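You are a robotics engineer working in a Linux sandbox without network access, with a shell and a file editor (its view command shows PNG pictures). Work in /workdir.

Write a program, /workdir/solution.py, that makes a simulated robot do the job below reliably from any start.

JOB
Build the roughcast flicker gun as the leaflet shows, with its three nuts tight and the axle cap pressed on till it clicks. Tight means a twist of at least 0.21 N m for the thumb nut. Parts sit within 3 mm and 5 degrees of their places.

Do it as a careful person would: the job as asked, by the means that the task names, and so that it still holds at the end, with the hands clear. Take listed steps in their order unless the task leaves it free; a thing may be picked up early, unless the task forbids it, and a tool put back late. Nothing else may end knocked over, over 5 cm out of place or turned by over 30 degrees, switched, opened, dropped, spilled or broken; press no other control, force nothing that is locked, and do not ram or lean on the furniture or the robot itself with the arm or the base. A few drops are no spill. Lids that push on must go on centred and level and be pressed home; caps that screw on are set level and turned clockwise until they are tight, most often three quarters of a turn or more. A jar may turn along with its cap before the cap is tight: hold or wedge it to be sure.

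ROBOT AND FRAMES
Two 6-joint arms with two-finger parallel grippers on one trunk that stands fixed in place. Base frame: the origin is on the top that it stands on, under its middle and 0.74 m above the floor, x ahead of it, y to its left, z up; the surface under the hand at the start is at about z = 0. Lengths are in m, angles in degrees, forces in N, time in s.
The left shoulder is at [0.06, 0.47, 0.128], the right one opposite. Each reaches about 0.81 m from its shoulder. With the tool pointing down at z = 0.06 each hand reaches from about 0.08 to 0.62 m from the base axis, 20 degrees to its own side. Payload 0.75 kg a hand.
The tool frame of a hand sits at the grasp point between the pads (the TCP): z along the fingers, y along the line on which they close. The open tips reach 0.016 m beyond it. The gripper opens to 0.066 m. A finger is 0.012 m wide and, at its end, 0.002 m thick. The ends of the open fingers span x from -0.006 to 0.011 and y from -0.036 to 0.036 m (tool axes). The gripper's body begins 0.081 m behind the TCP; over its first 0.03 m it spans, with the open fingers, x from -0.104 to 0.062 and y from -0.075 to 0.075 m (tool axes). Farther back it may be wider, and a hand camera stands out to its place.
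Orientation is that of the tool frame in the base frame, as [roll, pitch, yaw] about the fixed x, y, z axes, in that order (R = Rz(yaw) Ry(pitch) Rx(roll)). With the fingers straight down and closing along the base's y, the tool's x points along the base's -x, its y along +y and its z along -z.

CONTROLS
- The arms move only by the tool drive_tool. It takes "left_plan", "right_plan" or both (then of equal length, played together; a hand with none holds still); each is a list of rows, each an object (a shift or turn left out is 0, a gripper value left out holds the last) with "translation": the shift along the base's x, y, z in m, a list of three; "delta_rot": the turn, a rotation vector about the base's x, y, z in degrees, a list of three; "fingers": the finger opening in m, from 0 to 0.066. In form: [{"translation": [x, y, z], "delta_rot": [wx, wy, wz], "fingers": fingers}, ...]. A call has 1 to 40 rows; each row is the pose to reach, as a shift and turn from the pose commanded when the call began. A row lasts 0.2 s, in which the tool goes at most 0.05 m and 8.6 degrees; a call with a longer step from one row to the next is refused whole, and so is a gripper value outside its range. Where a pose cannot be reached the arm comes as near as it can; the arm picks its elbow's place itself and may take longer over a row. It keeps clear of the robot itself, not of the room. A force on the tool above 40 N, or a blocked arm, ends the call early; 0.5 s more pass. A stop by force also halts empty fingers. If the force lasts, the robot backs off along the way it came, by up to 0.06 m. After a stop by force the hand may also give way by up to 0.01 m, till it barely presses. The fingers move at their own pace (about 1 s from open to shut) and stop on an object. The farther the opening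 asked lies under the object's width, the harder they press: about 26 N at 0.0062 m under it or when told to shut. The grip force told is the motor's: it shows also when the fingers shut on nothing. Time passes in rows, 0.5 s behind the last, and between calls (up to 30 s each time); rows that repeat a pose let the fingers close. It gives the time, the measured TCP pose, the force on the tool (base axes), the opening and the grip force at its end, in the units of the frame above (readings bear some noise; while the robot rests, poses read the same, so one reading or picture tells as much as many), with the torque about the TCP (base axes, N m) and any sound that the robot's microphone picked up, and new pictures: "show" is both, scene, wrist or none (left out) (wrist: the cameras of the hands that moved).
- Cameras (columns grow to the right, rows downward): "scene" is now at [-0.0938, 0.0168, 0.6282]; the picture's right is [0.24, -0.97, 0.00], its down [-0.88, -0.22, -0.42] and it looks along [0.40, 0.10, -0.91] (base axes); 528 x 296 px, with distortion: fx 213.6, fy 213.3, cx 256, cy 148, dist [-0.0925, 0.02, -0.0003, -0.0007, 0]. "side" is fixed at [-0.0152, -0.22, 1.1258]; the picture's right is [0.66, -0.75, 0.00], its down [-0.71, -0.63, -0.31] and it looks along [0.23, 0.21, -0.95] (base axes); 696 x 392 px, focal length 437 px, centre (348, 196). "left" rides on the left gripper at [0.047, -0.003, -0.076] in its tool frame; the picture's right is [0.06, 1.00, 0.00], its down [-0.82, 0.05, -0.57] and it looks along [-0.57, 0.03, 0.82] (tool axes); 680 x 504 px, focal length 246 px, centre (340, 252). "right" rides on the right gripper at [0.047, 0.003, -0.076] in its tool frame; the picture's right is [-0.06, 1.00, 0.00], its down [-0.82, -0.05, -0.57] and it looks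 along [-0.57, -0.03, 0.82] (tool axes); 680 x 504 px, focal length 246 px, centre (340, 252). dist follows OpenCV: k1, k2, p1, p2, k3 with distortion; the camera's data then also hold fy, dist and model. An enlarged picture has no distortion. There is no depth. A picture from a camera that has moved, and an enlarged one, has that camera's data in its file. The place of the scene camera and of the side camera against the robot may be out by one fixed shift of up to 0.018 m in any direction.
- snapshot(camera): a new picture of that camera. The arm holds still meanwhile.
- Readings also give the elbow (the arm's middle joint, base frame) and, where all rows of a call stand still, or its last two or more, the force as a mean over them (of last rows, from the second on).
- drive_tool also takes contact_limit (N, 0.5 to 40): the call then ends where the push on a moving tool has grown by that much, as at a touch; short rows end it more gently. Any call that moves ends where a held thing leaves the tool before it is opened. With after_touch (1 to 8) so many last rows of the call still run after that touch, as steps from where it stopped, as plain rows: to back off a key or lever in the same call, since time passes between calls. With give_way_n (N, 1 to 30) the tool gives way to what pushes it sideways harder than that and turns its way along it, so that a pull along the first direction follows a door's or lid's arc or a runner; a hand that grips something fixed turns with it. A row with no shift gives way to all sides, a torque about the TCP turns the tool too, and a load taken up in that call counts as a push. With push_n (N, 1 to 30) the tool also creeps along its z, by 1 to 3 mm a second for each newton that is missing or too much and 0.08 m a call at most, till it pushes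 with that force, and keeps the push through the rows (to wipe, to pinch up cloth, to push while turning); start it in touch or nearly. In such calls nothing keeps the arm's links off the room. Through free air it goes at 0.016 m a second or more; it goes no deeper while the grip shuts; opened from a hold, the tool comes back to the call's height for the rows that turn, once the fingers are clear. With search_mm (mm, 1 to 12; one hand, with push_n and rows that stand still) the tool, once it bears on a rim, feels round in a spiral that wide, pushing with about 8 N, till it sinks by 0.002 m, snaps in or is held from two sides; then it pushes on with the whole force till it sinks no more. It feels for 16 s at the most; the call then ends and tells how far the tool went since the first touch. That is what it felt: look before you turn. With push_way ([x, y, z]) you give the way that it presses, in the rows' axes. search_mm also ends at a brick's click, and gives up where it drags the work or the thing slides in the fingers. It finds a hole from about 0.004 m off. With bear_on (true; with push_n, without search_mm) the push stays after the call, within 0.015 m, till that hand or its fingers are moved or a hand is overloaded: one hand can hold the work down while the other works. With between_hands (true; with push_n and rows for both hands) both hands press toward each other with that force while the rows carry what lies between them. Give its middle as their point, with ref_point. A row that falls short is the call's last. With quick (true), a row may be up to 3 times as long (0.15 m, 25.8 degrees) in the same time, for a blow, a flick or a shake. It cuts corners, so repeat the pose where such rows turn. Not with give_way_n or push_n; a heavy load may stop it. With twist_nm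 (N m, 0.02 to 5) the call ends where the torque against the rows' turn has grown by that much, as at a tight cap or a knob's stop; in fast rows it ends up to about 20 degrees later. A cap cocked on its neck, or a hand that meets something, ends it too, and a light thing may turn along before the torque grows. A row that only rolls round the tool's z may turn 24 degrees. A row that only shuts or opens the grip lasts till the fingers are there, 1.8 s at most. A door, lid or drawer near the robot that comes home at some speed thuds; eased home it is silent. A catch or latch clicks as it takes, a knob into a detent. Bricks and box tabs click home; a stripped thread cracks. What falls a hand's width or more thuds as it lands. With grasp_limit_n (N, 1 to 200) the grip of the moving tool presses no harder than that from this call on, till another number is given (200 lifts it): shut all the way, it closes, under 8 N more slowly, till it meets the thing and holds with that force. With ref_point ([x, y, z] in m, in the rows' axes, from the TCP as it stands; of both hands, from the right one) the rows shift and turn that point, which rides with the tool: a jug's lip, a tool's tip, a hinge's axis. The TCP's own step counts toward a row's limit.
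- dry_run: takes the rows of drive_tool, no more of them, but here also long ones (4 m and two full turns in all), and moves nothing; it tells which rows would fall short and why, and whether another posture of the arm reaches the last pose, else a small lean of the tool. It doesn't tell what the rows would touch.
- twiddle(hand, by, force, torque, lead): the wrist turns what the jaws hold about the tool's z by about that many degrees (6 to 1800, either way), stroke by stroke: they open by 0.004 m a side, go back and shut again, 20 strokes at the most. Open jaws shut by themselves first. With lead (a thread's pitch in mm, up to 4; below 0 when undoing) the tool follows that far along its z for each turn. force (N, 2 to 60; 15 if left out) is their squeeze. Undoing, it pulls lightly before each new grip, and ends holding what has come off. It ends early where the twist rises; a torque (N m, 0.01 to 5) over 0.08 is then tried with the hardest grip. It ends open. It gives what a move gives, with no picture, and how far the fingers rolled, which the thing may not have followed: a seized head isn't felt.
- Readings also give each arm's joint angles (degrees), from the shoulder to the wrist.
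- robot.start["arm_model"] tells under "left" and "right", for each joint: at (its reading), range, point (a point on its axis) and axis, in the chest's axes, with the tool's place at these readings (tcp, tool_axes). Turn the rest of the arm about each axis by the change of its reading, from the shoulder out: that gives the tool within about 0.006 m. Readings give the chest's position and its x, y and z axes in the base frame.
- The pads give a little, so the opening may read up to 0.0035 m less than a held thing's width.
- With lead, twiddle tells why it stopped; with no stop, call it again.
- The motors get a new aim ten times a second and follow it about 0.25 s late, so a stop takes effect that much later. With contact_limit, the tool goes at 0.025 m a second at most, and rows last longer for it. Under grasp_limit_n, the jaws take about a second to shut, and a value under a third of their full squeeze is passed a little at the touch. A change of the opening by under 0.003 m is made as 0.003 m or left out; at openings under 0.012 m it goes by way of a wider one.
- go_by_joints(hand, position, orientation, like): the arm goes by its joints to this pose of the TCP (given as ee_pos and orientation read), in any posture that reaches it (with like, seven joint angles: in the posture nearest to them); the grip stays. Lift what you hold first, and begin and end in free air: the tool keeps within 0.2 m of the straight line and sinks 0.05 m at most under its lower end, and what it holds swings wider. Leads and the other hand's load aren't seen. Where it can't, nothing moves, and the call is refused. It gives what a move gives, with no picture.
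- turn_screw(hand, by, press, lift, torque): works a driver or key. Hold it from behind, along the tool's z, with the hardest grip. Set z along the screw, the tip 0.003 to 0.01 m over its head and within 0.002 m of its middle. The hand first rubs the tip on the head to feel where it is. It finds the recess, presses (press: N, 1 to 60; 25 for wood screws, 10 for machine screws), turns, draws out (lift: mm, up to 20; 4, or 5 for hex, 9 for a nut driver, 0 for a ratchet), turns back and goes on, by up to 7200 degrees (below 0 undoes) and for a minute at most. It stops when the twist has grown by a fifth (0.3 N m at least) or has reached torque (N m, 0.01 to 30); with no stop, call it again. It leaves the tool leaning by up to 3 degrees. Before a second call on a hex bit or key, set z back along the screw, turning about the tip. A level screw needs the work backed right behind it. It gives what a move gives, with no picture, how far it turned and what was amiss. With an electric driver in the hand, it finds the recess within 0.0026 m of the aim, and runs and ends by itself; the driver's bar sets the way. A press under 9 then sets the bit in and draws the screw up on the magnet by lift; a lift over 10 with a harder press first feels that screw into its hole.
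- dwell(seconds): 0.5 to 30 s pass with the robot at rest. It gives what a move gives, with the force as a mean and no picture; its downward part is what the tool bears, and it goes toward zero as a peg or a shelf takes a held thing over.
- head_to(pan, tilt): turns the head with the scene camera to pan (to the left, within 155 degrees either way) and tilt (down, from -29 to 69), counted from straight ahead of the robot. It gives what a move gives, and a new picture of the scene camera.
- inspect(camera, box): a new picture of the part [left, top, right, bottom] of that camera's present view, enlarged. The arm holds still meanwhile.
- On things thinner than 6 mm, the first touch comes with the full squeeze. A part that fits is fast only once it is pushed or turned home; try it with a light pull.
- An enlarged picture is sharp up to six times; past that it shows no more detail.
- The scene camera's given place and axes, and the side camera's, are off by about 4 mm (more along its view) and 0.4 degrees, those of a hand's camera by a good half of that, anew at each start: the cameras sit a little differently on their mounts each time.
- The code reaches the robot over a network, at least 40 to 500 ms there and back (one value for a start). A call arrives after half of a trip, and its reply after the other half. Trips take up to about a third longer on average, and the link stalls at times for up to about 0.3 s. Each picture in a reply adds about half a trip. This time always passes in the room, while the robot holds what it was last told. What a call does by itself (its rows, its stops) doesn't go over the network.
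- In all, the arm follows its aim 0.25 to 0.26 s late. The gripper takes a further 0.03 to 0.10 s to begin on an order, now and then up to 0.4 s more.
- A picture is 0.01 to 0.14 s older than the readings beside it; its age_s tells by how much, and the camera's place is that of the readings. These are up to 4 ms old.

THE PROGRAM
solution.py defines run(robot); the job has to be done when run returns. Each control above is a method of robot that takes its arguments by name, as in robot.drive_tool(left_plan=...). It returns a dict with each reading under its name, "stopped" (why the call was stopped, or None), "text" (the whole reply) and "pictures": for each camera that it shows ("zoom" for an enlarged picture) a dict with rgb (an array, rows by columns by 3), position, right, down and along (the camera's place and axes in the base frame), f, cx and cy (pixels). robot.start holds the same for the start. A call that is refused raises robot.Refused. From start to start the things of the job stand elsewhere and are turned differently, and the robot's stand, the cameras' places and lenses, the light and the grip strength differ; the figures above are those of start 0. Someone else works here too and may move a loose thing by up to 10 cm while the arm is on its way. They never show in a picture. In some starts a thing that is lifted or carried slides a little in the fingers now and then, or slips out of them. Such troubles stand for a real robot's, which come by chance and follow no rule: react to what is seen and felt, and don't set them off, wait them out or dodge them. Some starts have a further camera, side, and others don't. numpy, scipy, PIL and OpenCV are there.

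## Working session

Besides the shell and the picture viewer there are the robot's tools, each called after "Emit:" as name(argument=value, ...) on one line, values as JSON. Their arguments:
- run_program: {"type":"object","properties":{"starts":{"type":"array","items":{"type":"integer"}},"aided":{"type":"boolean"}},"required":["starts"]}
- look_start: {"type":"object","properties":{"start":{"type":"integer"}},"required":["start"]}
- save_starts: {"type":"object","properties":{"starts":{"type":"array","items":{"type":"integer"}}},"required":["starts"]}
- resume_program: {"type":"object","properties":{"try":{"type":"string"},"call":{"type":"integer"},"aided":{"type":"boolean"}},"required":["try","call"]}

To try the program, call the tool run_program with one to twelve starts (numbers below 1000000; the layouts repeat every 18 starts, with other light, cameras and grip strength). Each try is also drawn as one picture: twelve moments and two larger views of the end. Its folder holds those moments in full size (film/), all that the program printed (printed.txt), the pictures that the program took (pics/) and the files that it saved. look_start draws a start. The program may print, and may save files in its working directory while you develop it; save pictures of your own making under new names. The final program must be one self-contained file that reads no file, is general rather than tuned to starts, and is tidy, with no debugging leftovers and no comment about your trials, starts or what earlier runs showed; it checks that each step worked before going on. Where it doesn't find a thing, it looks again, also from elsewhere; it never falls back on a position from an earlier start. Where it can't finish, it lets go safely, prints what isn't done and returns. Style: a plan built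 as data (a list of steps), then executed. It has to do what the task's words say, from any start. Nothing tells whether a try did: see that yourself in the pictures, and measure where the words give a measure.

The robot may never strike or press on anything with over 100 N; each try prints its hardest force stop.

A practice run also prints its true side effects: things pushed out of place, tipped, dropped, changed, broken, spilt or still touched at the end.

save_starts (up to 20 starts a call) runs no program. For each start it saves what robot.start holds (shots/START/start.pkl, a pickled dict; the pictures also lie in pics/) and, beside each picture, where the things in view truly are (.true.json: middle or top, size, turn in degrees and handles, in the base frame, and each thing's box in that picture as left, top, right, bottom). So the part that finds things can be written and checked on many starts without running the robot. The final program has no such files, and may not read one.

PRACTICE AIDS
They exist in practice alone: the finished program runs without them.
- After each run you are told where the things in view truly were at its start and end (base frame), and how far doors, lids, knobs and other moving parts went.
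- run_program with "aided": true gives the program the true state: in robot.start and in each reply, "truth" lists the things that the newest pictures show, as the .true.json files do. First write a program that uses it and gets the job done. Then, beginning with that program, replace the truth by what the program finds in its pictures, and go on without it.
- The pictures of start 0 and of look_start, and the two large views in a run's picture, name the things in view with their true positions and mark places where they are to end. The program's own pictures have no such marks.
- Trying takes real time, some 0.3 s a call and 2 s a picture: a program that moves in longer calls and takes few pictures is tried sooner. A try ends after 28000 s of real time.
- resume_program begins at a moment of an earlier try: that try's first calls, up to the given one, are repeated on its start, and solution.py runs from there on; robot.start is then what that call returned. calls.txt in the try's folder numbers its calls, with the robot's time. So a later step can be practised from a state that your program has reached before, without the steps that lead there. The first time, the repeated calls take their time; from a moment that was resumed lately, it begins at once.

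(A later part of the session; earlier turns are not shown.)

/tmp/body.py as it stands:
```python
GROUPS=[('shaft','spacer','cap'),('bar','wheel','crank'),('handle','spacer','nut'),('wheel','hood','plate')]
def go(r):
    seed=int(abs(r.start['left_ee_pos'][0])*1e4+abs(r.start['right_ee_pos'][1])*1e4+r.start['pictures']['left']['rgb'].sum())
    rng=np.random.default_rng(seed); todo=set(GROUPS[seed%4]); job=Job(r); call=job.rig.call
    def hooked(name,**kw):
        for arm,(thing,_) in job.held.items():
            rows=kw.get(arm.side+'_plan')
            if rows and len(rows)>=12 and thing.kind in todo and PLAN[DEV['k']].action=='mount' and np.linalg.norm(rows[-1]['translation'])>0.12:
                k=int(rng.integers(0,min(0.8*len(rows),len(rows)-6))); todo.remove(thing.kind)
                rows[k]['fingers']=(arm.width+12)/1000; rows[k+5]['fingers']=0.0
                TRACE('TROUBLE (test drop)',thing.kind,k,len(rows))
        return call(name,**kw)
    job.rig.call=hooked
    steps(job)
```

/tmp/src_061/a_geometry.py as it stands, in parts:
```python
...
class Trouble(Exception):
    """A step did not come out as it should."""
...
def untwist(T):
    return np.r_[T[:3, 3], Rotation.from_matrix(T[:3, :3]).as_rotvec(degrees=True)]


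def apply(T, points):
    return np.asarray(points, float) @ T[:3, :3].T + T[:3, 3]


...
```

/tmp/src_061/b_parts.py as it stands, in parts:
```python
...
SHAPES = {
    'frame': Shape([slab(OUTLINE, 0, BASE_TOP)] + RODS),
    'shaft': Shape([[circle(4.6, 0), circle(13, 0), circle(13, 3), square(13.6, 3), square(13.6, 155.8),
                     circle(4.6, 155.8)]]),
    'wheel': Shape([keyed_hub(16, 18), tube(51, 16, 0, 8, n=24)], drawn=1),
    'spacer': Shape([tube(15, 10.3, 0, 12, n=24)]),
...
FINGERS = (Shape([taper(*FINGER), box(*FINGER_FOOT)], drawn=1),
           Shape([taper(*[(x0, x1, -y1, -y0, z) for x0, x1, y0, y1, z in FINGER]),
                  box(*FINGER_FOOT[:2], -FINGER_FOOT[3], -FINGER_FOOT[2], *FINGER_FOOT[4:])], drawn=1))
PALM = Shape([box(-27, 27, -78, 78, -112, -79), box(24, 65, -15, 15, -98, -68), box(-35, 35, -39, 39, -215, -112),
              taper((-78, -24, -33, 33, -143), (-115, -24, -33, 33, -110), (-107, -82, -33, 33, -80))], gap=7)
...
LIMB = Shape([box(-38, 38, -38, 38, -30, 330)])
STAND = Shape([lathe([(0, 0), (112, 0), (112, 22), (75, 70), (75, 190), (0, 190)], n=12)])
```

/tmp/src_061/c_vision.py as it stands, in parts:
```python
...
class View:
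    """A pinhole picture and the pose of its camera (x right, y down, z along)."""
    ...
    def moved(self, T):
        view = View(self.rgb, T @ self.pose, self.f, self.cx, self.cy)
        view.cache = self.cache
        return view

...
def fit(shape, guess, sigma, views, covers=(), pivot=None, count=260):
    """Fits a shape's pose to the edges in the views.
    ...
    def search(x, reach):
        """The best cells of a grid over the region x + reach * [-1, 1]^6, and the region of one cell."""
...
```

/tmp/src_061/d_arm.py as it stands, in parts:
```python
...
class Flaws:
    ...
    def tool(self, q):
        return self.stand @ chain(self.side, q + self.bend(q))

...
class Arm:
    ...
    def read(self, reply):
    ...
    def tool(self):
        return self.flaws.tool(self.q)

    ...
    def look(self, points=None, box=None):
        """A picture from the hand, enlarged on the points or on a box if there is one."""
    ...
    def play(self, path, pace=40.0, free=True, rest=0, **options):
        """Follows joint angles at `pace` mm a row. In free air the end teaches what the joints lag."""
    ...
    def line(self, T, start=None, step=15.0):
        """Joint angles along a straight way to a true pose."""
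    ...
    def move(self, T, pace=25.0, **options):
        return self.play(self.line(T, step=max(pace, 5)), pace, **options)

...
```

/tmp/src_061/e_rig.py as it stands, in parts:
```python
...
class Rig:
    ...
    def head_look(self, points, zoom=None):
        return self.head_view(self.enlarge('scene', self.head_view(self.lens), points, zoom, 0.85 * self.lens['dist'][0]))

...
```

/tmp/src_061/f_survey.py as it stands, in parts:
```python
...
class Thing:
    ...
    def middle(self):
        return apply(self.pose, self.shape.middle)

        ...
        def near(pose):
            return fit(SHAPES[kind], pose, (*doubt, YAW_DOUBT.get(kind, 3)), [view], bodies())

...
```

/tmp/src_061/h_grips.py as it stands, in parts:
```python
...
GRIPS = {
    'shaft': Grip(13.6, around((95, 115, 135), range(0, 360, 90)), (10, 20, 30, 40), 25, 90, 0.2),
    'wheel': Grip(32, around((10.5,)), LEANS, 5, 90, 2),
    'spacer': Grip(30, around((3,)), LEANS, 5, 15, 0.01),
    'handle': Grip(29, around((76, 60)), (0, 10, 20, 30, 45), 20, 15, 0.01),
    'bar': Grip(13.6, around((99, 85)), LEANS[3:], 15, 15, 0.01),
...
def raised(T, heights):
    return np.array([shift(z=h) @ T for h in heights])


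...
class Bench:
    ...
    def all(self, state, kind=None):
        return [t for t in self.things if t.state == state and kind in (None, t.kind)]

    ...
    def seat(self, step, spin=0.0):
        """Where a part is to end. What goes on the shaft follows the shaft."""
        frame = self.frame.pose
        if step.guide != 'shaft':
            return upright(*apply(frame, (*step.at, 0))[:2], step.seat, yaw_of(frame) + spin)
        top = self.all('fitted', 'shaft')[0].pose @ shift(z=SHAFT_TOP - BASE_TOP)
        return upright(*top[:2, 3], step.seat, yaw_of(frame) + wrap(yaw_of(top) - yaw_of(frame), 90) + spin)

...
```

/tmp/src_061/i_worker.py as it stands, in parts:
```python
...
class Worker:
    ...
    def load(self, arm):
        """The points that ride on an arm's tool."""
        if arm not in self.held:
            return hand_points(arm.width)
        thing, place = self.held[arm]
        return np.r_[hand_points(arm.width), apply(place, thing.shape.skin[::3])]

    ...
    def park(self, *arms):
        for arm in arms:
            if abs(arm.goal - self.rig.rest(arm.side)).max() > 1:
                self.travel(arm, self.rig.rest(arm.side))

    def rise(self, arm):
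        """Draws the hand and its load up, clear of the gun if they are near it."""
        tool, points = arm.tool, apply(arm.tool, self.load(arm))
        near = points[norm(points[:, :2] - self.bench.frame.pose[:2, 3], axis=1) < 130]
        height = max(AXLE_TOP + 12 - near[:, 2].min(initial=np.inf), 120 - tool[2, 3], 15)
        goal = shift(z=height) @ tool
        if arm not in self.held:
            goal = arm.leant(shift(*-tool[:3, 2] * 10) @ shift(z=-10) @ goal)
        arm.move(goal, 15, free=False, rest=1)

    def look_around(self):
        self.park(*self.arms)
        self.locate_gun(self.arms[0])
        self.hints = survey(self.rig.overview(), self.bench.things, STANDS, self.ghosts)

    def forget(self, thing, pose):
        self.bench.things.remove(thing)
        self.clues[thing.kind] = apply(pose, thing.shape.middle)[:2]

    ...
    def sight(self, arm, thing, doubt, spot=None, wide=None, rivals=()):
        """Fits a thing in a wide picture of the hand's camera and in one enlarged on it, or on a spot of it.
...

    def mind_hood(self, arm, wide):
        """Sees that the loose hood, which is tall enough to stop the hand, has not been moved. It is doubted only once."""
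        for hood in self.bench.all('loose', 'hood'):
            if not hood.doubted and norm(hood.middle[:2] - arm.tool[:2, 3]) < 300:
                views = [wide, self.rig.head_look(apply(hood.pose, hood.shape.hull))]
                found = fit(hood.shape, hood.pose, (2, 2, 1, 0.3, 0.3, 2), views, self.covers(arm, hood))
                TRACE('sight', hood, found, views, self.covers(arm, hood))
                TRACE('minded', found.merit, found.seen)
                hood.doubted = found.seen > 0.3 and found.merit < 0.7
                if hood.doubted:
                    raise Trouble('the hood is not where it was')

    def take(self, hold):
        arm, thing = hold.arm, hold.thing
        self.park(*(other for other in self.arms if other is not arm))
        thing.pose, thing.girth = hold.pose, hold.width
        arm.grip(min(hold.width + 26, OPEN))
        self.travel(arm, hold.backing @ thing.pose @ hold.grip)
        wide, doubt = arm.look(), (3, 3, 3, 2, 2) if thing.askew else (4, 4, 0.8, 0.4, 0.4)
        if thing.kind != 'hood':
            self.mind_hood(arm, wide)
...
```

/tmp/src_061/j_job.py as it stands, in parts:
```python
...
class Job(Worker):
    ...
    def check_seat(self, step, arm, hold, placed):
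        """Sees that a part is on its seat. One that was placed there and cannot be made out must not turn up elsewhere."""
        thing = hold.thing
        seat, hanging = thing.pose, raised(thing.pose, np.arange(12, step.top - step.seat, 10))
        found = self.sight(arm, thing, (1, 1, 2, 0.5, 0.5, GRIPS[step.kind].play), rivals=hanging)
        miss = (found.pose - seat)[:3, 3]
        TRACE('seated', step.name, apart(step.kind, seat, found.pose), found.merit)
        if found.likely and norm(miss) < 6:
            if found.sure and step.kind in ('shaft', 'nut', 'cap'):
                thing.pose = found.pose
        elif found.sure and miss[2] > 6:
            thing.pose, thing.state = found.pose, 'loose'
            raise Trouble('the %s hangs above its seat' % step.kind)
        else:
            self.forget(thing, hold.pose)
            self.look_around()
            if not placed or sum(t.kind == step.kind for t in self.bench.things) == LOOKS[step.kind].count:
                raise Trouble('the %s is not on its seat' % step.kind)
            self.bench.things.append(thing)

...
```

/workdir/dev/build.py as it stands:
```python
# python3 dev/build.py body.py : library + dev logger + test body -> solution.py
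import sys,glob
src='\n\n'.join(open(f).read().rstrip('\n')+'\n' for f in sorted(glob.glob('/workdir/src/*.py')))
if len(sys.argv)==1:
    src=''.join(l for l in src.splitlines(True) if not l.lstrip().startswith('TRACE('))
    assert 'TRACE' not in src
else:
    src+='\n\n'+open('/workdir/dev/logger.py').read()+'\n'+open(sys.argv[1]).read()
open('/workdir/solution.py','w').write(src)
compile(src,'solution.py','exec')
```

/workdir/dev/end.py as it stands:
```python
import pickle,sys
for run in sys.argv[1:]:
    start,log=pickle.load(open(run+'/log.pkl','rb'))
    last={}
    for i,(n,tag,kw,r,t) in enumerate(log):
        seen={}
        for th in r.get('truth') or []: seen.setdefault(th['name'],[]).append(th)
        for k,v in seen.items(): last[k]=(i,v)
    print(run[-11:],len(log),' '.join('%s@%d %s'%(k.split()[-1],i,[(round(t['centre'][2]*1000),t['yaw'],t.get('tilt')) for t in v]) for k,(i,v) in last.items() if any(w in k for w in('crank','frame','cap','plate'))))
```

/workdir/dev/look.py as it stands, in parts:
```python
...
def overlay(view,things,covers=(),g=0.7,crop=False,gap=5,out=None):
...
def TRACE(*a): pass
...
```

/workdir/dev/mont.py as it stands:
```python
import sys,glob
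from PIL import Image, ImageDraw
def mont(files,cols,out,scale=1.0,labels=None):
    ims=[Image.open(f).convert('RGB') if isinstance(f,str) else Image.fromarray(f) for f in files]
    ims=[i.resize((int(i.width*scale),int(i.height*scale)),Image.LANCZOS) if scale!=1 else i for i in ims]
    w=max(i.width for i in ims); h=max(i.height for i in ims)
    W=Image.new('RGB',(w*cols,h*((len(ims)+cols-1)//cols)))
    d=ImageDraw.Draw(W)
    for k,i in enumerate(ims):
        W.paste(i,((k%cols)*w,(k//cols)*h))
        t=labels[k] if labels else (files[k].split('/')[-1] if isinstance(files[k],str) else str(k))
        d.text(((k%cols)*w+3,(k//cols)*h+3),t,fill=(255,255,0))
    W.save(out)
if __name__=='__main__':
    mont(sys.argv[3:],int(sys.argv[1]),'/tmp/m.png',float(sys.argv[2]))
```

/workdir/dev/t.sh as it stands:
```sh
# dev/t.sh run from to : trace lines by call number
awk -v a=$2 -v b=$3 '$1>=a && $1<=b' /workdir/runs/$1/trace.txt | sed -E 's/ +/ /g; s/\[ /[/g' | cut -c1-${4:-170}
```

```bash
cd /workdir; cp /tmp/final_e.py solution.py; n=$(grep -n "== crank" runs/062_start150/trace.txt | head -1 | cut -d: -f1); sed -n "$n,$((n+50))p" runs/062_start150/trace.txt | sed -E 's/ +/ /g; s/\[ /[/g' | cut -c1-190; echo =====; n=$(grep -n "== hood" runs/062_start144/trace.txt | head -1 | cut -d: -f1); sed -n "$n,$((n+16))p" runs/062_start144/trace.txt | sed -E 's/ +/ /g; s/\[ /[/g' | cut -c1-190; tail -12 runs/062_start144/trace.txt; echo ======; n=$(grep -n "== first spacer" runs/062_start152/trace.txt | head -1 | cut -d: -f1); sed -n "$n,$((n+18))p" runs/062_start152/trace.txt | sed -E 's/ +/ /g; s/\[ /[/g' | cut -c1-190; grep -n "survey" runs/062_start152/trace.txt | head -12 | cut -c1-200
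```

```text
816 1289s == crank left 6.01 <495.1 31.6 0.0 y-85.8 t0.0> <0.4 0.4 25.1 y45.0 t170.0> 0 0.00
821 1307s sight#135 crank <495.2 32.0 0.0 y-85.5 t0.2> d [-0.3 0.1 -0. -0.2 0.1 0.3] m 0.62/0.61 seen 0.89
823 1311s at grip 0.80 [0.32 -1.49 -0.91]
824 1312s shut 29.10 [2.31 -0.98 3.42 -0.05 0.26 -0.04]
827 1314s sight#136 crank <494.4 32.0 54.7 y-83.8 t0.2> d [0.8 -0.6 0.3 0.1 -0. 1.5] m 0.70/0.60 seen 0.48
827 1314s in hand 29.10 [0.77 -0.6 0.25 0.08 -0. 1.47]
828 1314s sight#137 plate <334.6 38.9 116.7 y-81.7 t0.0> d [-0. 1.3 -0.3 -0. 0. -0.2] m 0.80/0.78 seen 0.75
828 1314s TROUBLE (test drop) crank 1 13
834 1324s sight#138 crank <328.6 47.3 152.9 y-76.4 t0.4> d [-8.1 -4.4 9.9 0.3 -0.1 4.9] m 0.35/0.24 seen 0.60
834 1324s seated crank (13.03 4.94) 0.59
836 1330s sight#139 plate <334.5 38.9 116.7 y-81.8 t0.0> d [0. -0. -0.3 -0. 0. -0.1] m 0.81/0.79 seen 0.74
852 1330s survey#140 gone new missing ['crank'] {}
852 1330s TROUBLE crank the crank is not on its seat
853 1330s sight#141 plate <334.6 38.9 116.7 y-81.8 t0.0> d [-0. 0.1 -0.3 -0. 0. -0. ] m 0.81/0.80 seen 0.74
869 1330s survey#142 gone new missing ['crank'] {}
870 1330s sight#143 plate <334.6 38.9 116.7 y-81.8 t0.0> d [0. -0. -0.3 -0. 0. -0. ] m 0.80/0.79 seen 0.74
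886 1330s survey#144 gone new missing ['crank'] {}
892 1374s survey#145 gone new (crank <494.8 46.4 0.1 y-80.7 t0.0>) missing [] {}
892 1374s search crank right <338.4 -79.8 214.0 y105.6 t170.2>
892 1374s detour crank 7.32 None
892 1374s == crank left 7.32 <494.8 46.4 0.1 y-80.7 t0.0> <-1.2 0.7 25.6 y-30.0 t160.0> 0 0.00
897 1399s sight#146 crank <494.7 45.8 -0.4 y-80.5 t0.1> d [0.5 -0.3 -0.4 -0.1 -0. 0.3] m 0.70/0.65 seen 1.01
899 1402s at grip 0.80 [0.12 -1.46 3.5 ]
901 1404s at grip 0.60 [0.93 -0.79 1.83]
902 1406s shut 28.20 [0.41 -0.1 2.43 0.08 -0.01 0.03]
905 1407s sight#147 crank <495.1 45.9 50.3 y-80.1 t0.7> d [-0.2 0.2 0.7 0.6 0.1 0.6] m 0.72/0.66 seen 0.66
905 1407s in hand 28.20 [-0.22 0.15 0.66 0.64 0.14 0.63]
906 1407s sight#148 plate <334.6 38.9 116.8 y-81.8 t0.0> d [-0. -0. -0.2 -0. 0. -0. ] m 0.81/0.79 seen 0.74
909 1415s sight#149 crank <333.4 39.4 189.8 y-81.7 t0.4> d [-0. -0. -0.1 0.2 -0.1 0.1] m 0.71/0.65 seen 0.66
909 1415s in hand 28.20 [0.01 0.05 0.04 0.17 -0.12 0.04]
910 1415s sight#150 shaft <333.5 40.0 2.9 y-81.4 t0.1> d [0.1 -0.6 1. -0. -0.1 0.1] m 0.61/0.55 seen 0.23
912 1418s above [-0.33 1.12 3.53 -0.09 0.14 0.1 ]
913 1420s peck [-0.3 1. -7.08 -0.17 0.19 0.28] [0.7 -1.2 2.8]
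914 1421s down [0.6 0.67 0.73 -0.01 -0.12 0.34] [2. -1.9 8.1] None
918 1424s sight#151 crank <333.8 39.8 140.3 y-81.3 t0.4> d [0.2 0.1 -2.7 -0.3 0.3 0.5] m 0.47/0.27 seen 0.53
918 1424s seated crank (2.96 0.49) 0.74
920 1428s sight#152 plate <334.5 38.8 116.8 y-81.8 t0.0> d [0.1 0.4 -0.2 -0. 0. 0. ] m 0.70/0.63 seen 0.73
936 1428s survey#153 gone new (crank <347.1 39.7 130.6 y-86.2 t4.4>) missing [] {}
936 1428s TROUBLE crank the crank is not on its seat
937 1428s sight#154 plate <334.6 38.9 116.7 y-81.8 t0.0> d [-0.1 0.1 -0.3 -0. 0. -0. ] m 0.73/0.65 seen 0.71
953 1428s survey#155 gone new missing [] {}
953 1428s detour crank inf None
953 1428s detour crank inf None
959 1485s survey#156 gone new missing ['crank'] {}
959 1485s search crank right <338.8 -78.4 212.7 y105.7 t170.0>
966 1498s survey#157 gone new missing ['crank'] {}
966 1498s search crank left <338.7 242.2 213.3 y-39.4 t170.7>
972 1511s survey#158 gone new missing ['crank'] {}
972 1511s search crank left <502.3 242.5 215.4 y-75.8 t155.1>
979 1529s survey#159 gone new missing ['crank'] {}
979 1529s search crank right <258.5 -161.0 211.8 y57.1 t170.2>
=====
407 792s == hood right 3.32 <380.1 -219.8 -0.1 y-90.0 t0.0> <-30.2 -58.9 110.6 y150.0 t150.0> -360 0.00
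413 802s sight#85 hood <381.1 -219.9 -1.3 y-90.1 t0.2> d [0.1 1. -1.3 -0.2 0.1 -0.1] m 0.65/0.60 seen 0.82
415 807s at grip 0.80 [0.4 0.15 1.29]
416 808s shut 2.30 [0.24 1. 1.62 -0.14 -0.25 -0.37]
420 810s sight#86 hood <377.0 -224.0 47.1 y-92.0 t0.6> d [-0.2 -1.5 0.6 0.3 0.3 -1.2] m 0.62/0.57 seen 0.51
420 810s in hand 2.30 [-0.02 -1.7 0.37 0.31 0.25 -1.19]
421 810s sight#87 frame <298.2 49.4 -0.3 y-80.4 t0.0> d [0.2 0.2 -0.2 0. 0. 0. ] m 0.82/0.79 seen 0.56
421 810s TROUBLE (test drop) hood 11 22
425 820s sight#88 hood <301.8 59.1 201.1 y-72.6 t8.6> d [-10.4 4.1 6. 3.4 7.5 7.8] m 0.22/0.19 seen 0.46
425 820s TROUBLE hood the hood is not seen in the hand
430 845s sight#89 hood <196.4 -238.2 29.1 y57.0 t2.5> d [-0.4 1.9 -0.9 2.3 -0.3 1.7] m 0.14/0.07 seen 0.89
437 858s sight#90 hood <203.2 -244.9 0.5 y53.8 t0.5> d [-2.2 -5.4 0.5 0.5 -0. -0.8] m 0.12/0.08 seen 0.89
437 858s TROUBLE hood no free way for the right arm
441 892s sight#91 frame <297.8 49.5 -0.3 y-80.6 t0.0> d [-0.2 -0.4 -0.2 0. 0. -0.2] m 0.83/0.82 seen 0.54
452 892s survey#92 gone (hood <200.0 -240.0 0.0 y54.6 t0.0>) (crank <418.8 -46.8 0.0 y-94.6 t0.0>) new (crank <453.5 -75.0 0.0 y-109.2 t0.0>) (hood <394.7 -84.9 7.1 y-98.0 t6.6>) missing [] 
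452 892s detour hood inf (right 0.61 <280.0 -240.0 0.0 y99.4 t0.0>)
458 934s sight#93 hood <392.7 -84.4 10.3 y-98.2 t6.2> d [-0.3 -1.8 3.4 -0.3 -0. -0.3] m 0.60/0.58 seen 0.58
    try: go(r)
         ~~^^^
  File "solution.py", line 2241, in go
    steps(job)
    ~~~~~^^^^^
  File "solution.py", line 2218, in steps
    DEV['k']=k; job.do(PLAN[k]); save_state(job,'s%d'%k); DEV['r'].save()
                ~~~~~~^^^^^^^^^
  File "solution.py", line 1776, in do
    raise Trouble('it failed %d times' % ATTEMPTS)
<run_path>.Trouble: it failed 16 times
464 944s STATE crash 464
======
133 330s == first spacer right 3.14 <206.1 -238.7 0.0 y-0.0 t0.0> <1.4 -0.4 20.6 y165.0 t160.0> -30 42.00
138 351s sight#18 hood <431.5 -194.8 -0.6 y-87.9 t0.2> d [0.7 0.5 -0.5 0.1 -0. 0.4] m 0.74/0.64 seen 0.83
138 351s minded 1.38 0.83
139 351s sight#19 spacer <206.4 -238.8 0.1 y-0.0 t0.0> d [0.2 -0. 0.1 0. 0. -0. ] m 0.87/0.86 seen 1.01
141 358s at grip 0.80 [0.15 0.38 -0.33]
142 359s shut 28.80 [-0.17 0.32 0.32 0.01 -0.2 0.02]
145 361s sight#20 spacer <205.5 -238.9 49.9 y0.1 t0.2> d [-0.1 -0.4 -0.3 0. -0.1 -0. ] m 0.74/0.61 seen 0.99
145 361s in hand 28.80 [-0.27 -0.5 -0.52 0.01 -0.1 -0. ]
146 361s sight#21 frame <355.3 27.2 -0.1 y-92.7 t0.0> d [-1.1 1.2 -0. -0. 0. 0. ] m 0.84/0.82 seen 0.87
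146 361s TROUBLE (test drop) spacer 13 22
152 374s sight#22 spacer <350.8 24.4 29.4 y-122.2 t0.7> d [6. -1.7 4.4 0.2 0.7 -0. ] m 0.52/0.44 seen 0.66
152 374s seated first spacer (7.68 0.71) 0.96
154 383s sight#23 frame <355.3 27.1 -0.1 y-92.7 t0.0> d [0.1 0. -0.1 -0. 0. 0. ] m 0.83/0.81 seen 0.85
165 383s survey#24 gone new (spacer <312.4 -20.2 4.0 y-0.0 t0.0>) missing [] {}
165 383s TROUBLE first spacer the spacer is not on its seat
166 383s sight#25 frame <355.3 27.1 -0.1 y-92.8 t0.0> d [0. 0. -0.1 -0. 0. -0. ] m 0.83/0.81 seen 0.85
177 383s survey#26 gone new missing [] {}
177 383s detour spacer inf None
177 383s == first spacer right 3.34 <300.7 -294.8 0.0 y-0.0 t0.0> <-0.4 -1.4 20.6 y75.0 t160.0> 60 42.00
1:66 127s survey#1 gone new (leaflet <533.5 -6.0 -0.0 y-0.2 t0.0>) (frame <355.2 27.0 -0.0 y-92.7 t0.0>) (plate <425.5 283.4 -0.0 y-88.4 t0.0>) (hood <430.9 -194.1 -0.1 y-88.3 t0.1>) (rack <380.2 458.
62:165 383s survey#24 gone new (spacer <312.4 -20.2 4.0 y-0.0 t0.0>) missing [] {}
65:177 383s survey#26 gone new missing [] {}
150:289 751s survey#53 gone new (spacer <312.2 -20.4 4.0 y-0.0 t0.0>) missing [] {}
155:295 785s survey#54 gone new missing ['spacer'] {}
157:302 810s survey#55 gone new missing ['spacer'] {}
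159:309 830s survey#56 gone new missing ['spacer'] {}
161:315 850s survey#57 gone new missing ['spacer'] {}
163:322 884s survey#58 gone new missing ['spacer'] {}
165:328 906s survey#59 gone new missing ['spacer'] {}
167:334 924s survey#60 gone new missing ['spacer'] {}
169:341 950s survey#61 gone new missing ['spacer'] {}
```

```bash
cd /workdir; bash dev/t.sh 062_start144 458 464 190 | head -12; grep -h "seated" runs/06[12]_*/trace.txt | awk '{k=$(NF-3); m=$NF; if (m<1.0) print k, m}' | sort | tr '\n' ';'; echo; cat dev/look.py | head -40; python3 - <<'E'
import sys,glob
sys.path.insert(0,'/workdir/dev')
from mont import mont
fs=sorted(glob.glob('/workdir/runs/062_start144/film/*.png'))[-2:]+sorted(glob.glob('/workdir/runs/062_start144/pics/*.png'))[-3:-1]
mont(fs,2,'/tmp/m.png',1.0)
E
```

```text
458 934s sight#93 hood <392.7 -84.4 10.3 y-98.2 t6.2> d [-0.3 -1.8 3.4 -0.3 -0. -0.3] m 0.60/0.58 seen 0.58
460 938s at grip 0.80 [-2.7 -0.71 2.38]
462 941s at grip 0.60 [-0.47 -3.27 1.67]
463 942s shut 3.00 [0.62 0.08 2.88 -0.36 -0.93 0.12]
464 944s TROUBLE hood the right arm cannot reach a pose
464 944s TROUBLE hood the right arm cannot reach a pose
464 944s TROUBLE hood the right arm cannot reach a pose
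464 944s TROUBLE hood the right arm cannot reach a pose
464 944s TROUBLE hood the right arm cannot reach a pose
464 944s TROUBLE hood the right arm cannot reach a pose
464 944s TROUBLE hood the right arm cannot reach a pose
464 944s TROUBLE hood the right arm cannot reach a pose
bar 0.31;bar 0.31;bar 0.36;bar 0.37;bar 0.51;cap 0.47;cap 0.95;crank 0.27;crank 0.56;crank 0.59;crank 0.74;crank 0.75;crank 0.89;hood 0.37;plate 0.43;shaft 0.45;shaft 0.45;spacer 0.88;spacer 0.90;spacer 0.96;spacer 0.97;wheel 0.45;wheel 0.46;wheel 0.52;wheel 0.55;wheel 0.57;wheel 0.60;wheel 0.93;wheel 0.96;wheel 0.97;
# dev helpers: load sources, start-2 views, overlays
import sys,glob,pickle,time
sys.path.insert(0,'/workdir/dev')
for f in sorted(glob.glob('/workdir/src/*.py')): exec(compile(open(f).read(),f,'exec'))
from mont import mont
np.set_printoptions(precision=2,suppress=True,linewidth=200)
def gam(im,g=0.7): return (255*(im/255.)**g).astype(np.uint8)
def overlay(view,things,covers=(),g=0.7,crop=False,gap=5,out=None):
    im=gam(view.rgb,g).copy(); allp=[]
    k=1
    for sh,T in things:
        P,D=view.contour(sh,T,list(covers)+[t for t in things if t[1] is not T],gap)
        if len(P): allp.append(view.project(apply(T,P)))
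    if crop and allp:
        a=np.concatenate(allp); x0,y0=np.maximum(a.min(0)-25,0).astype(int); x1,y1=(a.max(0)+25).astype(int)
        im=im[y0:y1,x0:x1]; k=min(680/im.shape[1],504/im.shape[0]); im=cv2.resize(im,None,fx=k,fy=k,interpolation=cv2.INTER_CUBIC)
        allp=[(p-(x0,y0)+.5)*k-.5 for p in allp]
    cols=[(0,255,0),(255,0,255),(0,255,255),(255,255,0),(255,60,60)]
    for i,p in enumerate(allp):
        for u in p: cv2.circle(im,(int(u[0]*16),int(u[1]*16)),13,cols[i%5],-1,cv2.LINE_AA,4)
    return im
def old_views():
    V=pickle.load(open('/workdir/dev/views2.pkl','rb')); o={}
    for k,v in V.items():
        T=np.eye(4); T[:3,:3]=v['R']; T[:3,3]=v['t']*1000
        o[k]=View(v['rgb'],T,v['f'],v['cx'],v['cy']); o[k].src=v
    return o
def rect(v,T,half,res,grid=10,g=0.6):
    n=int(2*half/res); a=(np.arange(n)+.5)*res-half
    P=apply(T,np.stack(list(np.meshgrid(a,-a))+[np.zeros((n,n))],-1))
    uv=v.project(P).astype(np.float32)
    im=gam(cv2.remap(v.rgb,uv[...,0],uv[...,1],cv2.INTER_CUBIC),g)
    if grid:
        gg=im.copy()
        for s in np.arange(-int(half/grid),int(half/grid)+1):
            i=int((s*grid+half)/res); col=(255,0,0) if s==0 else (0,255,0)
            cv2.line(gg,(i,0),(i,n),col); cv2.line(gg,(0,i),(n,i),col)
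        im=cv2.addWeighted(im,0.7,gg,0.3,0)
    return im
def TRACE(*a): pass
```

View /tmp/m.png

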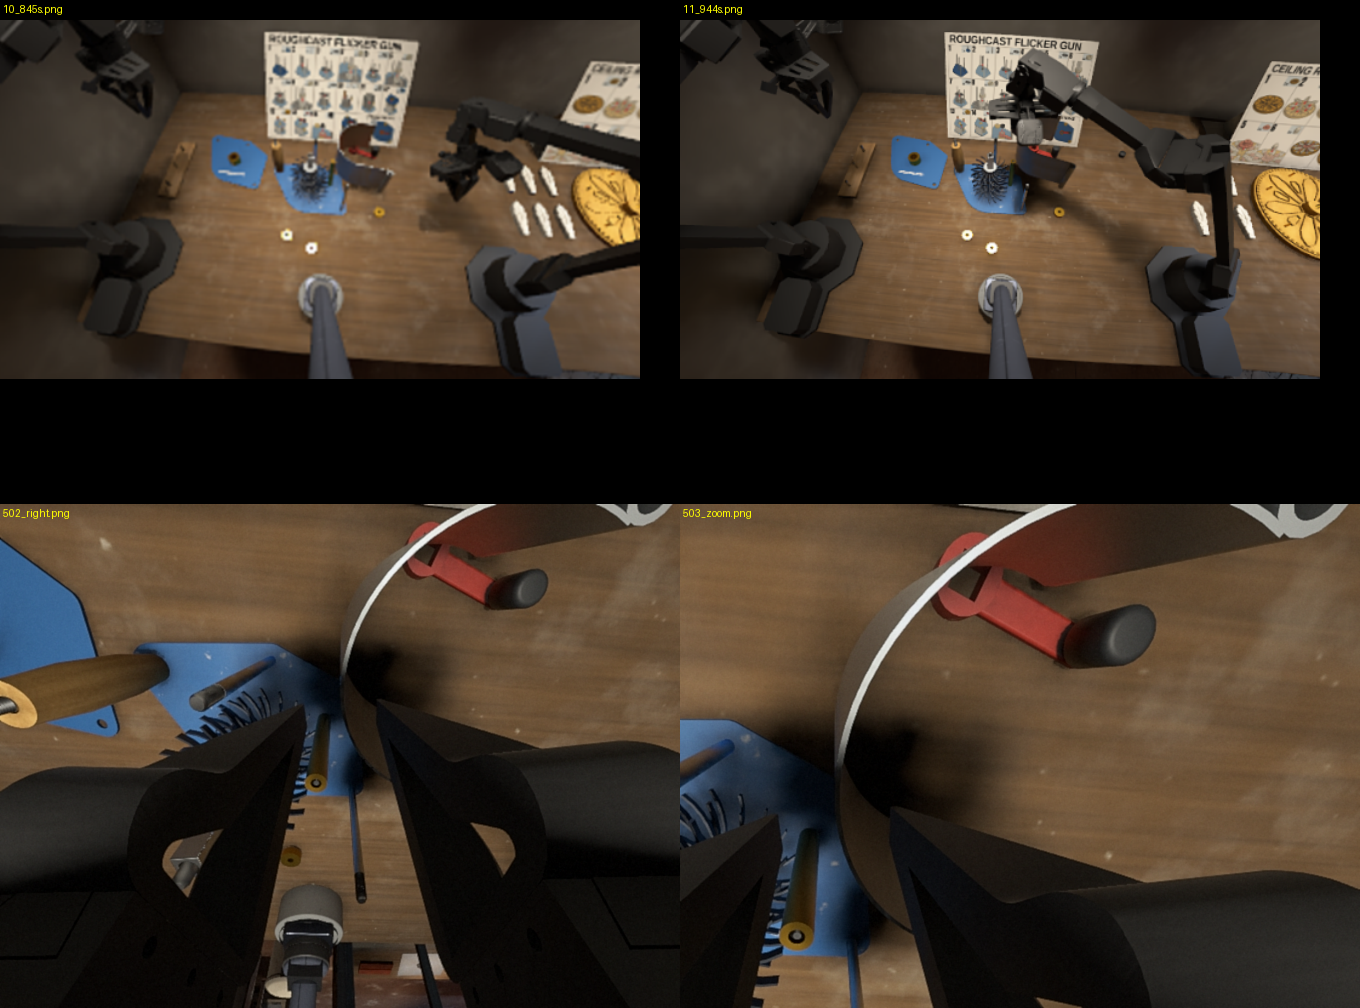

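```bash
cd /workdir; python3 - <<'E'
p='/workdir/src/i_worker.py'; s=open(p).read()
old=s[s.index('    def mind_hood'):s.index('    def take(self, hold)')]
new='''    def verify(self, arm, thing, *views):
        """Fits a thing close by its known pose, in an enlarged picture of the head and in any further views."""
        views, covers = [*views, self.rig.head_look(apply(thing.pose, thing.shape.hull))], self.covers(arm, thing)
        found = fit(thing.shape, thing.pose, (1.5, 1.5, 0.7, 0.3, 0.3, 2), views, covers)
        TRACE('sight', thing, found, views, covers)
        TRACE('verified', thing.kind, found.merit, found.seen)
        return found

    def mind_hood(self, arm, wide):
        """Sees that the loose hood, which is tall enough to stop the hand, has not been moved. It is doubted only once."""
        for hood in self.bench.all('loose', 'hood'):
            if not hood.doubted and norm(hood.middle[:2] - arm.tool[:2, 3]) < 300:
                found = self.verify(arm, hood, wide)
                hood.doubted = found.seen > 0.3 and found.merit < 0.7
                if hood.doubted:
                    raise Trouble('the hood is not where it was')

'''
s=s.replace(old,new)
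s=s.replace('''        """Draws the hand and its load up, clear of the gun if they are near it."""''','''        """Draws the hand and its load up, clear of the gun if they are near it, as far as the arm reaches."""''')
s=s.replace('''        arm.move(goal, 15, free=False, rest=1)

    def look_around''','''        way = arm.line(goal)
        if (way[:, 2] > 10).any():
            arm.play(way[way[:, 2] > 10], 15, free=False, rest=1)

    def look_around''')
open(p,'w').write(s)
p='/workdir/src/j_job.py'; s=open(p).read()
s=s.replace('''        """Sees that a part is on its seat. One that was placed there and cannot be made out must not turn up elsewhere."""
''','''        """Sees that a part is on its seat.

        If it was placed there and the hand cannot make it out, the head has to see it there, or at least nowhere else.
        """
''')
s=s.replace('''        else:
            self.forget(thing, hold.pose)
            self.look_around()
''','''        else:
            self.park(*self.arms)
            if placed and self.verify(arm, thing).sure:
                return
            self.forget(thing, hold.pose)
            self.look_around()
''')
open(p,'w').write(s)
E
cat > /tmp/v1.py <<'E'
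exec(open('/workdir/dev/look.py').read())
def unpack(v):
    return View(cv2.imdecode(v[0],1),*v[1:])
S=dict(SHAPES,f0=FINGERS[0],f1=FINGERS[1],stand=STAND,palm=PALM,limb=LIMB)
d=pickle.load(open('/workdir/runs/062_start150/sights/151.pkl','rb')); seat=d['guess']
h=pickle.load(open('/workdir/runs/062_start150/sights/152.pkl','rb'))
v=unpack(h['views'][0]); cov=[(S[n],T) for n,T in h['covers']]+[(SHAPES['plate'],h['pose'])]
f=fit(SHAPES['crank'],seat,(1.5,1.5,.7,.3,.3,2),[v],cov); print(f.merit,f.seen,untwist(inv(seat)@f.pose))
h=pickle.load(open('/workdir/runs/062_start150/sights/143.pkl','rb'))
v2=unpack(h['views'][0]); f2=fit(SHAPES['crank'],seat,(1.5,1.5,.7,.3,.3,2),[v2],cov); print('no crank',f2.merit,f2.seen)
hv=[unpack(x) for x in d['views']]; c2=[(S[n],T) for n,T in d['covers']]
mont([overlay(v,[(SHAPES['crank'],f.pose)],cov,crop=True)]+[overlay(x,[(SHAPES['crank'],d['pose'])],c2) for x in hv],3,'/tmp/m.png')
E
python3 /tmp/v1.py; grep -h "seated crank" runs/06[12]_*/trace.txt | awk '{print $NF}' | sort -n | tr '\n' ' '
```

```text
1.095122649290696 0.9576923076923076 [ 0.69  0.97  0.01  0.11  0.23 -4.75]
no crank 0.19582019734903533 0.9423076923076923
0.27 0.56 0.59 0.74 0.75 0.89 1.00 1.02 1.02 1.06 1.13 1.13 1.16 1.16 1.18 1.23 1.26 1.28 1.30 1.34 1.35 1.41 1.46 
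```

View /tmp/m.png

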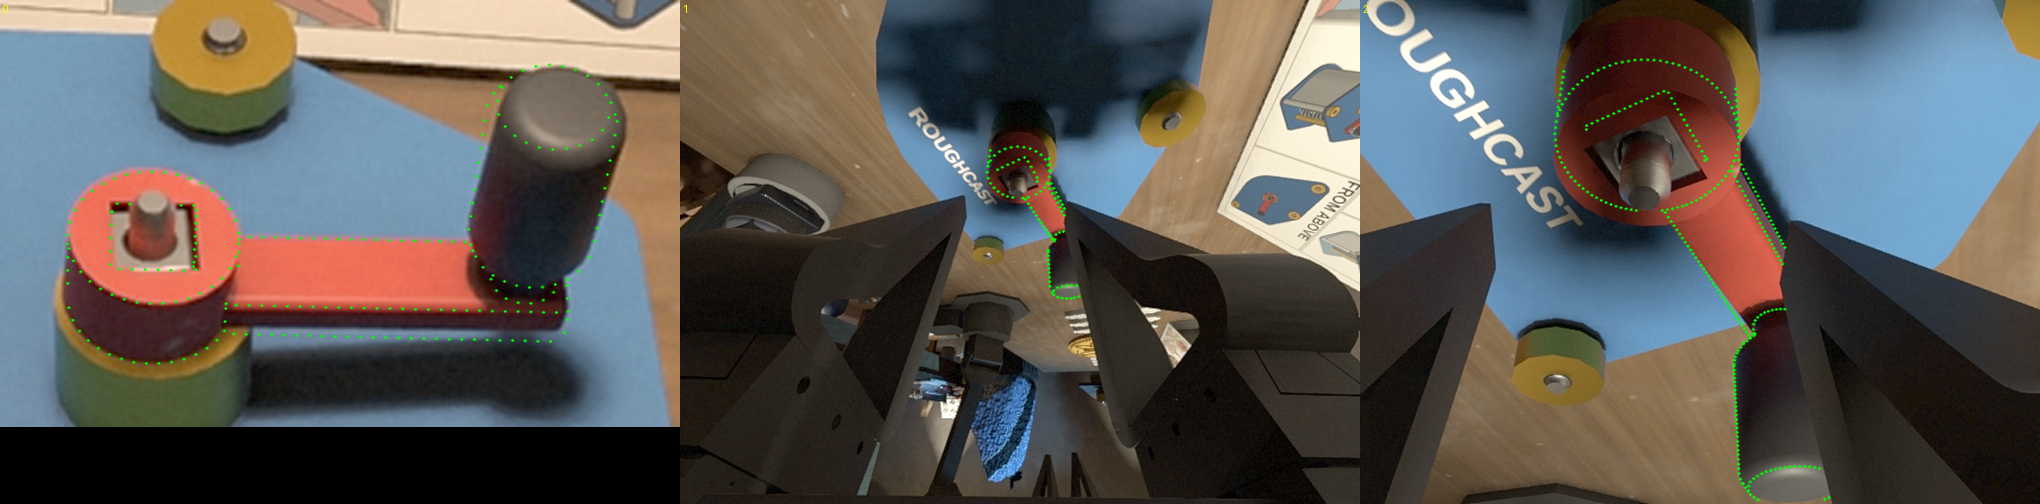

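```bash
cd /workdir; cat > /tmp/v2.py <<'E'
exec(open('/workdir/dev/look.py').read())
import re
from multiprocessing import Pool
def unpack(v):
    return View(cv2.imdecode(v[0],1),*v[1:])
S=dict(SHAPES,f0=FINGERS[0],f1=FINGERS[1],stand=STAND,palm=PALM,limb=LIMB)
jobs=[]
for t in sorted(glob.glob('/workdir/runs/06[12]_*/trace.txt')):
    L=open(t).read().splitlines()
    for i,l in enumerate(L):
        if ' seated crank' in l: jobs.append((t[:-9],int(re.search(r'sight#(\d+)',L[i-1]).group(1))))
def one(j):
    d=pickle.load(open('%ssights/%03d.pkl'%j,'rb')); hv=[unpack(x) for x in d['views']]; c=[(S[n],T) for n,T in d['covers']]; out=j[0][-13:]
    for tilt in (0.5,1.5):
        db=np.array((1,1,2,tilt,tilt,2)); near,far=(fit(SHAPES['crank'],d['guess'],db*k,hv,c) for k in (1,3))
        f=far if far.merit>near.merit+.05 else near
        out+=' | %.2f %s'%(f.merit,untwist(inv(d['guess'])@f.pose).round(1))
    return out
with Pool(4) as p:
    for o in p.imap(one,jobs): print(o)
E
OMP_NUM_THREADS=1 python3 /tmp/v2.py; python3 dev/end.py runs/061_start13[4-7] runs/062_start150
```

```text
061_start127/ | 1.22 [ 0.5  1.6 -0.2  0.4  4.1 -1. ] | 1.15 [-0.4  1.1  1.3  0.1  4.7 -0.8]
061_start129/ | 1.41 [ 0.4  0.3  0.7  0.2  4.7 -0.9] | 1.40 [-0.   0.3  1.3  0.1  5.  -0.9]
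061_start133/ | 0.99 [ 0.2  0.9  0.5  1.4  3.4 -0.4] | 0.98 [-0.1 -0.   1.6 -0.4  3.5 -0.9]
061_start134/ | 1.03 [ 0.6 -0.7 -2.   0.2  0.5  1.5] | 1.31 [-0.6 -0.3  1.1  0.6  4.6  1. ]
061_start135/ | 1.36 [-0.5 -0.   1.9 -0.7  4.8 -0.5] | 1.41 [-0.7 -0.   2.  -0.5  5.4 -0.3]
061_start136/ | 1.34 [-0.4  0.3  1.5  2.3  4.6  1.2] | 1.37 [-0.5  0.3  1.6  2.5  5.1  0.8]
061_start137/ | 0.75 [ 0.4  1.2  0.9 -0.   0.2 -1.4] | 0.90 [ 0.   1.   1.3  0.   2.3 -0.5]
061_start138/ | 1.11 [-0.5  0.2  0.7 -1.1  4.6 -0.2] | 1.16 [-0.5  0.2  0.6 -1.   4.7 -0.1]
061_start139/ | 1.00 [ 2.3  0.3 -0.3 -0.8  4.1 -0.1] | 1.02 [ 1.2 -0.2  1.3 -1.1  5.1  0. ]
061_start140/ | 1.31 [-0.1 -0.   2.  -0.8  4.1 -0.9] | 1.37 [-0.4 -0.2  2.2 -1.3  4.9 -0.2]
061_start141/ | 1.33 [ 0.8  0.3  0.7  1.   4.2 -0.1] | 1.32 [-0.3  0.4  2.1  1.1  4.8 -0.1]
061_start142/ | 1.13 [-0.6  0.2  1.9  0.7  4.   1. ] | 0.90 [-0.3  0.2  2.   0.4  1.   1.3]
062_start143/ | 0.71 [ 1.   2.1 -0.7 -0.   0.3 -3.1] | 0.91 [-0.   0.7  1.7  0.6  3.6 -1. ]
062_start145/ | 0.24 [-0.7 -0.9 -3.  -0.1 -0.  -0.2] | 0.47 [-12.1   2.4 -25.    2.2  -0.8  10.6]
062_start145/ | 1.24 [ 0.1  0.8  1.4 -1.2  3.9 -1.7] | 1.33 [-0.4  0.5  2.  -1.4  5.1 -1. ]
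062_start146/ | 1.00 [-0.4 -0.2  1.2  1.   3.   3.7] | 1.09 [-0.5 -0.4  1.1  0.6  4.1  1.5]
062_start147/ | 0.38 [-1.9  0.1 -3.1 -0.1 -0.  -0.4] | 0.34 [ 2.4  3.4  2.9  1.6 -0.5 -4.4]
062_start147/ | 0.92 [ 0.5  1.3 -0.3  0.7  3.3 -1. ] | 1.07 [0.  0.  1.5 0.7 4.5 0.1]
062_start148/ | 1.15 [-0.1  0.2  2.6 -0.6  3.7 -0.2] | 1.15 [-0.1  0.2  2.6 -0.2  3.8 -0.3]
062_start149/ | 1.10 [ 0.5  0.7  0.5 -1.3  3.  -2.2] | 1.28 [-0.1  0.4  1.2 -1.7  5.  -1.1]
062_start150/ | 0.62 [-8.1 -4.4  9.9  0.3 -0.   6.2] | 0.30 [-0.5  0.2  1.2  0.8  1.  10.5]
062_start150/ | 0.74 [ 0.2  0.1 -2.7 -0.3  0.3  0.5] | 1.24 [-0.5  0.5  1.6  1.6  5.2  0.5]
062_start151/ | 1.10 [-0.3  0.9  1.   1.1  3.7 -0.3] | 1.09 [-0.3  0.9  1.1  1.1  3.7 -0.3]
61_start134 819 frame@818 [(85, -93.0, 0)] plate@818 [(130, -93.0, 0)] crank@818 [(167, -92.0, 2)]
61_start135 942 frame@941 [(85, -85.0, 0)] plate@941 [(130, -85.0, 0)] crank@941 [(168, -85.0, 2)]
61_start136 823 frame@822 [(85, -84.0, 0)] plate@822 [(130, -84.0, 0)] crank@822 [(167, -83.0, 2)]
61_start137 845 frame@844 [(85, -86.0, 0)] plate@844 [(130, -86.0, 0)] crank@844 [(167, -85.0, 2)]
62_start150 2277 frame@2276 [(85, -82.0, 0)] plate@2276 [(130, -82.0, 0)] crank@2276 [(167, -82.0, 5)]
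```

```bash
cd /workdir; python3 dev/end.py runs/061_start* runs/062_start14[3,5-9] runs/062_start151 | sed -E 's/frame@.*crank/crank/' | tr '\n' ';'
python3 - <<'E'
p='/workdir/src/j_job.py'; s=open(p).read()
s=s.replace('''        seat, hanging = thing.pose, raised(thing.pose, np.arange(12, step.top - step.seat, 10))
        found = self.sight(arm, thing, (1, 1, 2, 0.5, 0.5, GRIPS[step.kind].play), rivals=hanging)
''','''        seat, hanging = thing.pose, raised(thing.pose, np.arange(12, step.top - step.seat, 10))
        droop = 1.5 if step.kind == 'crank' else 0.5
        found = self.sight(arm, thing, (1, 1, 2, 0.5, droop, GRIPS[step.kind].play), rivals=hanging)
''')
s=s.replace("if placed and self.verify(arm, thing).sure:","if placed and self.verify(arm, thing).likely:")
open(p,'w').write(s)
E
sed -n '/def check_seat/,/def push/p' src/j_job.py; sed -n '/def rise/,/def look_around/p' src/i_worker.py;  awk 'length>125 {print FILENAME": "FNR": "length}' src/*.py; cat src/a_geometry.py | sed -n 1,30p; grep -n "def joints" -A28 src/d_arm.py
```

```text
61_start127 912 crank@911 [(167, -89.0, 2)];61_start129 1148 crank@1147 [(167, -76.0, 2)];61_start133 848 crank@847 [(167, -87.0, 2)];61_start134 819 crank@818 [(167, -92.0, 2)];61_start135 942 crank@941 [(168, -85.0, 2)];61_start136 823 crank@822 [(167, -83.0, 2)];61_start137 845 crank@844 [(167, -85.0, 2)];61_start138 919 crank@918 [(167, -96.0, 2)];61_start139 821 crank@820 [(167, -82.0, 2)];61_start140 928 crank@927 [(167, -87.0, 2)];61_start141 804 crank@803 [(167, -84.0, 2)];61_start142 830 crank@829 [(167, -91.0, 2)];62_start143 1044 crank@1043 [(167, -92.0, 2)];62_start145 895 crank@894 [(168, -89.0, 2)];62_start146 925 crank@924 [(167, -84.0, 2)];62_start147 1054 crank@1053 [(167, -84.0, 2)];62_start148 1008 crank@1007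 [(167, -91.0, 2)];62_start149 1220 crank@1219 [(167, -77.0, 2)];62_start151 892 crank@891 [(167, -85.0, 2)];    def check_seat(self, step, arm, hold, placed):
        """Sees that a part is on its seat.

        If it was placed there and the hand cannot make it out, the head has to see it there, or at least nowhere else.
        """
        thing = hold.thing
        seat, hanging = thing.pose, raised(thing.pose, np.arange(12, step.top - step.seat, 10))
        droop = 1.5 if step.kind == 'crank' else 0.5
        found = self.sight(arm, thing, (1, 1, 2, 0.5, droop, GRIPS[step.kind].play), rivals=hanging)
        miss = (found.pose - seat)[:3, 3]
        TRACE('seated', step.name, apart(step.kind, seat, found.pose), found.merit)
        if found.likely and norm(miss) < 6:
            if found.sure and step.kind in ('shaft', 'nut', 'cap'):
                thing.pose = found.pose
        elif found.sure and miss[2] > 6:
            thing.pose, thing.state = found.pose, 'loose'
            raise Trouble('the %s hangs above its seat' % step.kind)
        else:
            self.park(*self.arms)
            if placed and self.verify(arm, thing).likely:
                return
            self.forget(thing, hold.pose)
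            self.look_around()
            if not placed or sum(t.kind == step.kind for t in self.bench.things) == LOOKS[step.kind].count:
                raise Trouble('the %s is not on its seat' % step.kind)
            self.bench.things.append(thing)

    def push(self, arm, tool, depth):
    def rise(self, arm):
        """Draws the hand and its load up, clear of the gun if they are near it, as far as the arm reaches."""
        tool, points = arm.tool, apply(arm.tool, self.load(arm))
        near = points[norm(points[:, :2] - self.bench.frame.pose[:2, 3], axis=1) < 130]
        height = max(AXLE_TOP + 12 - near[:, 2].min(initial=np.inf), 120 - tool[2, 3], 15)
        goal = shift(z=height) @ tool
        if arm not in self.held:
            goal = arm.leant(shift(*-tool[:3, 2] * 10) @ shift(z=-10) @ goal)
        way = arm.line(goal)
        if (way[:, 2] > 10).any():
            arm.play(way[way[:, 2] > 10], 15, free=False, rest=1)

    def look_around(self):
"""Builds the roughcast flicker gun. Lengths are in mm and angles in degrees; poses are 4x4 matrices."""
import contextlib
import functools
import itertools
from collections import namedtuple

import cv2
import numpy as np
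from numpy.linalg import inv, norm
from scipy.optimize import least_squares
from scipy.spatial import ConvexHull, cKDTree
from scipy.spatial.transform import Rotation

cv2.setNumThreads(1)


class Trouble(Exception):
    """A step did not come out as it should."""


class Lost(Trouble):
    """A part is no longer in the hand."""


class Moved(Trouble):
    """A part is seen to lie otherwise than was thought."""


# ---------------------------------------------------------------- geometry

26:def joints(side, T):
27-    """The joint angles of an ideal arm for tool poses; NaN where they are out of reach."""
28-    x, y, z = np.moveaxis(T[..., :3, 3] - HAND * T[..., :3, 2] - SHOULDER[side], -1, 0)
29-    reach, waist, lean = np.sqrt(x * x + y * y + z * z), np.arctan2(y, x), np.arctan2(np.hypot(x, y), z)
30-    with np.errstate(invalid='ignore'):
31-        upper = lean - np.arccos((UPPER_ARM ** 2 + reach ** 2 - FOREARM ** 2) / (2 * UPPER_ARM * reach))
32-        fore = lean + np.arccos((FOREARM ** 2 + reach ** 2 - UPPER_ARM ** 2) / (2 * FOREARM * reach))
33-    cw, sw, cf, sf = np.cos(waist), np.sin(waist), np.cos(fore), np.sin(fore)
34-    back = np.stack([cw * cf, sw * cf, -sf, -sw, cw, 0 * cw, cw * sf, sw * sf, cf], -1).reshape(x.shape + (3, 3))
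35-    M = back @ T[..., :3, :3]
36-    q = np.stack([waist, upper, fore - upper, np.arctan2(M[..., 1, 2], M[..., 0, 2]),
37-                  np.arccos(np.clip(M[..., 2, 2], -1, 1)), np.arctan2(M[..., 2, 1], -M[..., 2, 0])], -1)
38-    return np.degrees(q) + (0, -ELBOW_SET, ELBOW_SET, 0, 0, 0)
39-
40-
41-def burden(q):
42-    """The arm's own weight on each joint, roughly from 0 to 1."""
43-    upper, fore = np.radians(q[..., 1] + ELBOW_SET), np.radians(q[..., 1] + q[..., 2])
44-    roll, pitch = np.radians(q[..., 3]), np.radians(q[..., 4])
45-    hand = np.sin(fore) * np.cos(pitch) + np.cos(fore) * np.sin(pitch) * np.cos(roll)
46-    none = 0 * hand
47-    shoulder, elbow = np.sin(upper) + 0.55 * np.sin(fore) + 0.1 * hand, np.sin(fore) + 0.2 * hand
48-    return np.stack([none, shoulder, elbow, none, hand, none], -1)
49-
50-
51-def span(*postures):
52-    """Roughly how far the hand goes through these postures."""
53-    return norm(np.diff(postures, axis=0) * (9.5, 9.5, 7.5, 3.5, 4, 2), axis=1).sum()
54-
```

```bash
cd /workdir; rm -rf /tmp/src_063; cp -r src /tmp/src_063; python3 dev/build.py; cp solution.py /tmp/final_f.py; wc solution.py; python3 -m pyflakes solution.py 2>&1 | head; grep -n "TRACE\|open(\|pickle\|truth" solution.py | head
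```

```text
  2147  13100 106869 solution.py
python3.13: No module named pyflakes
```

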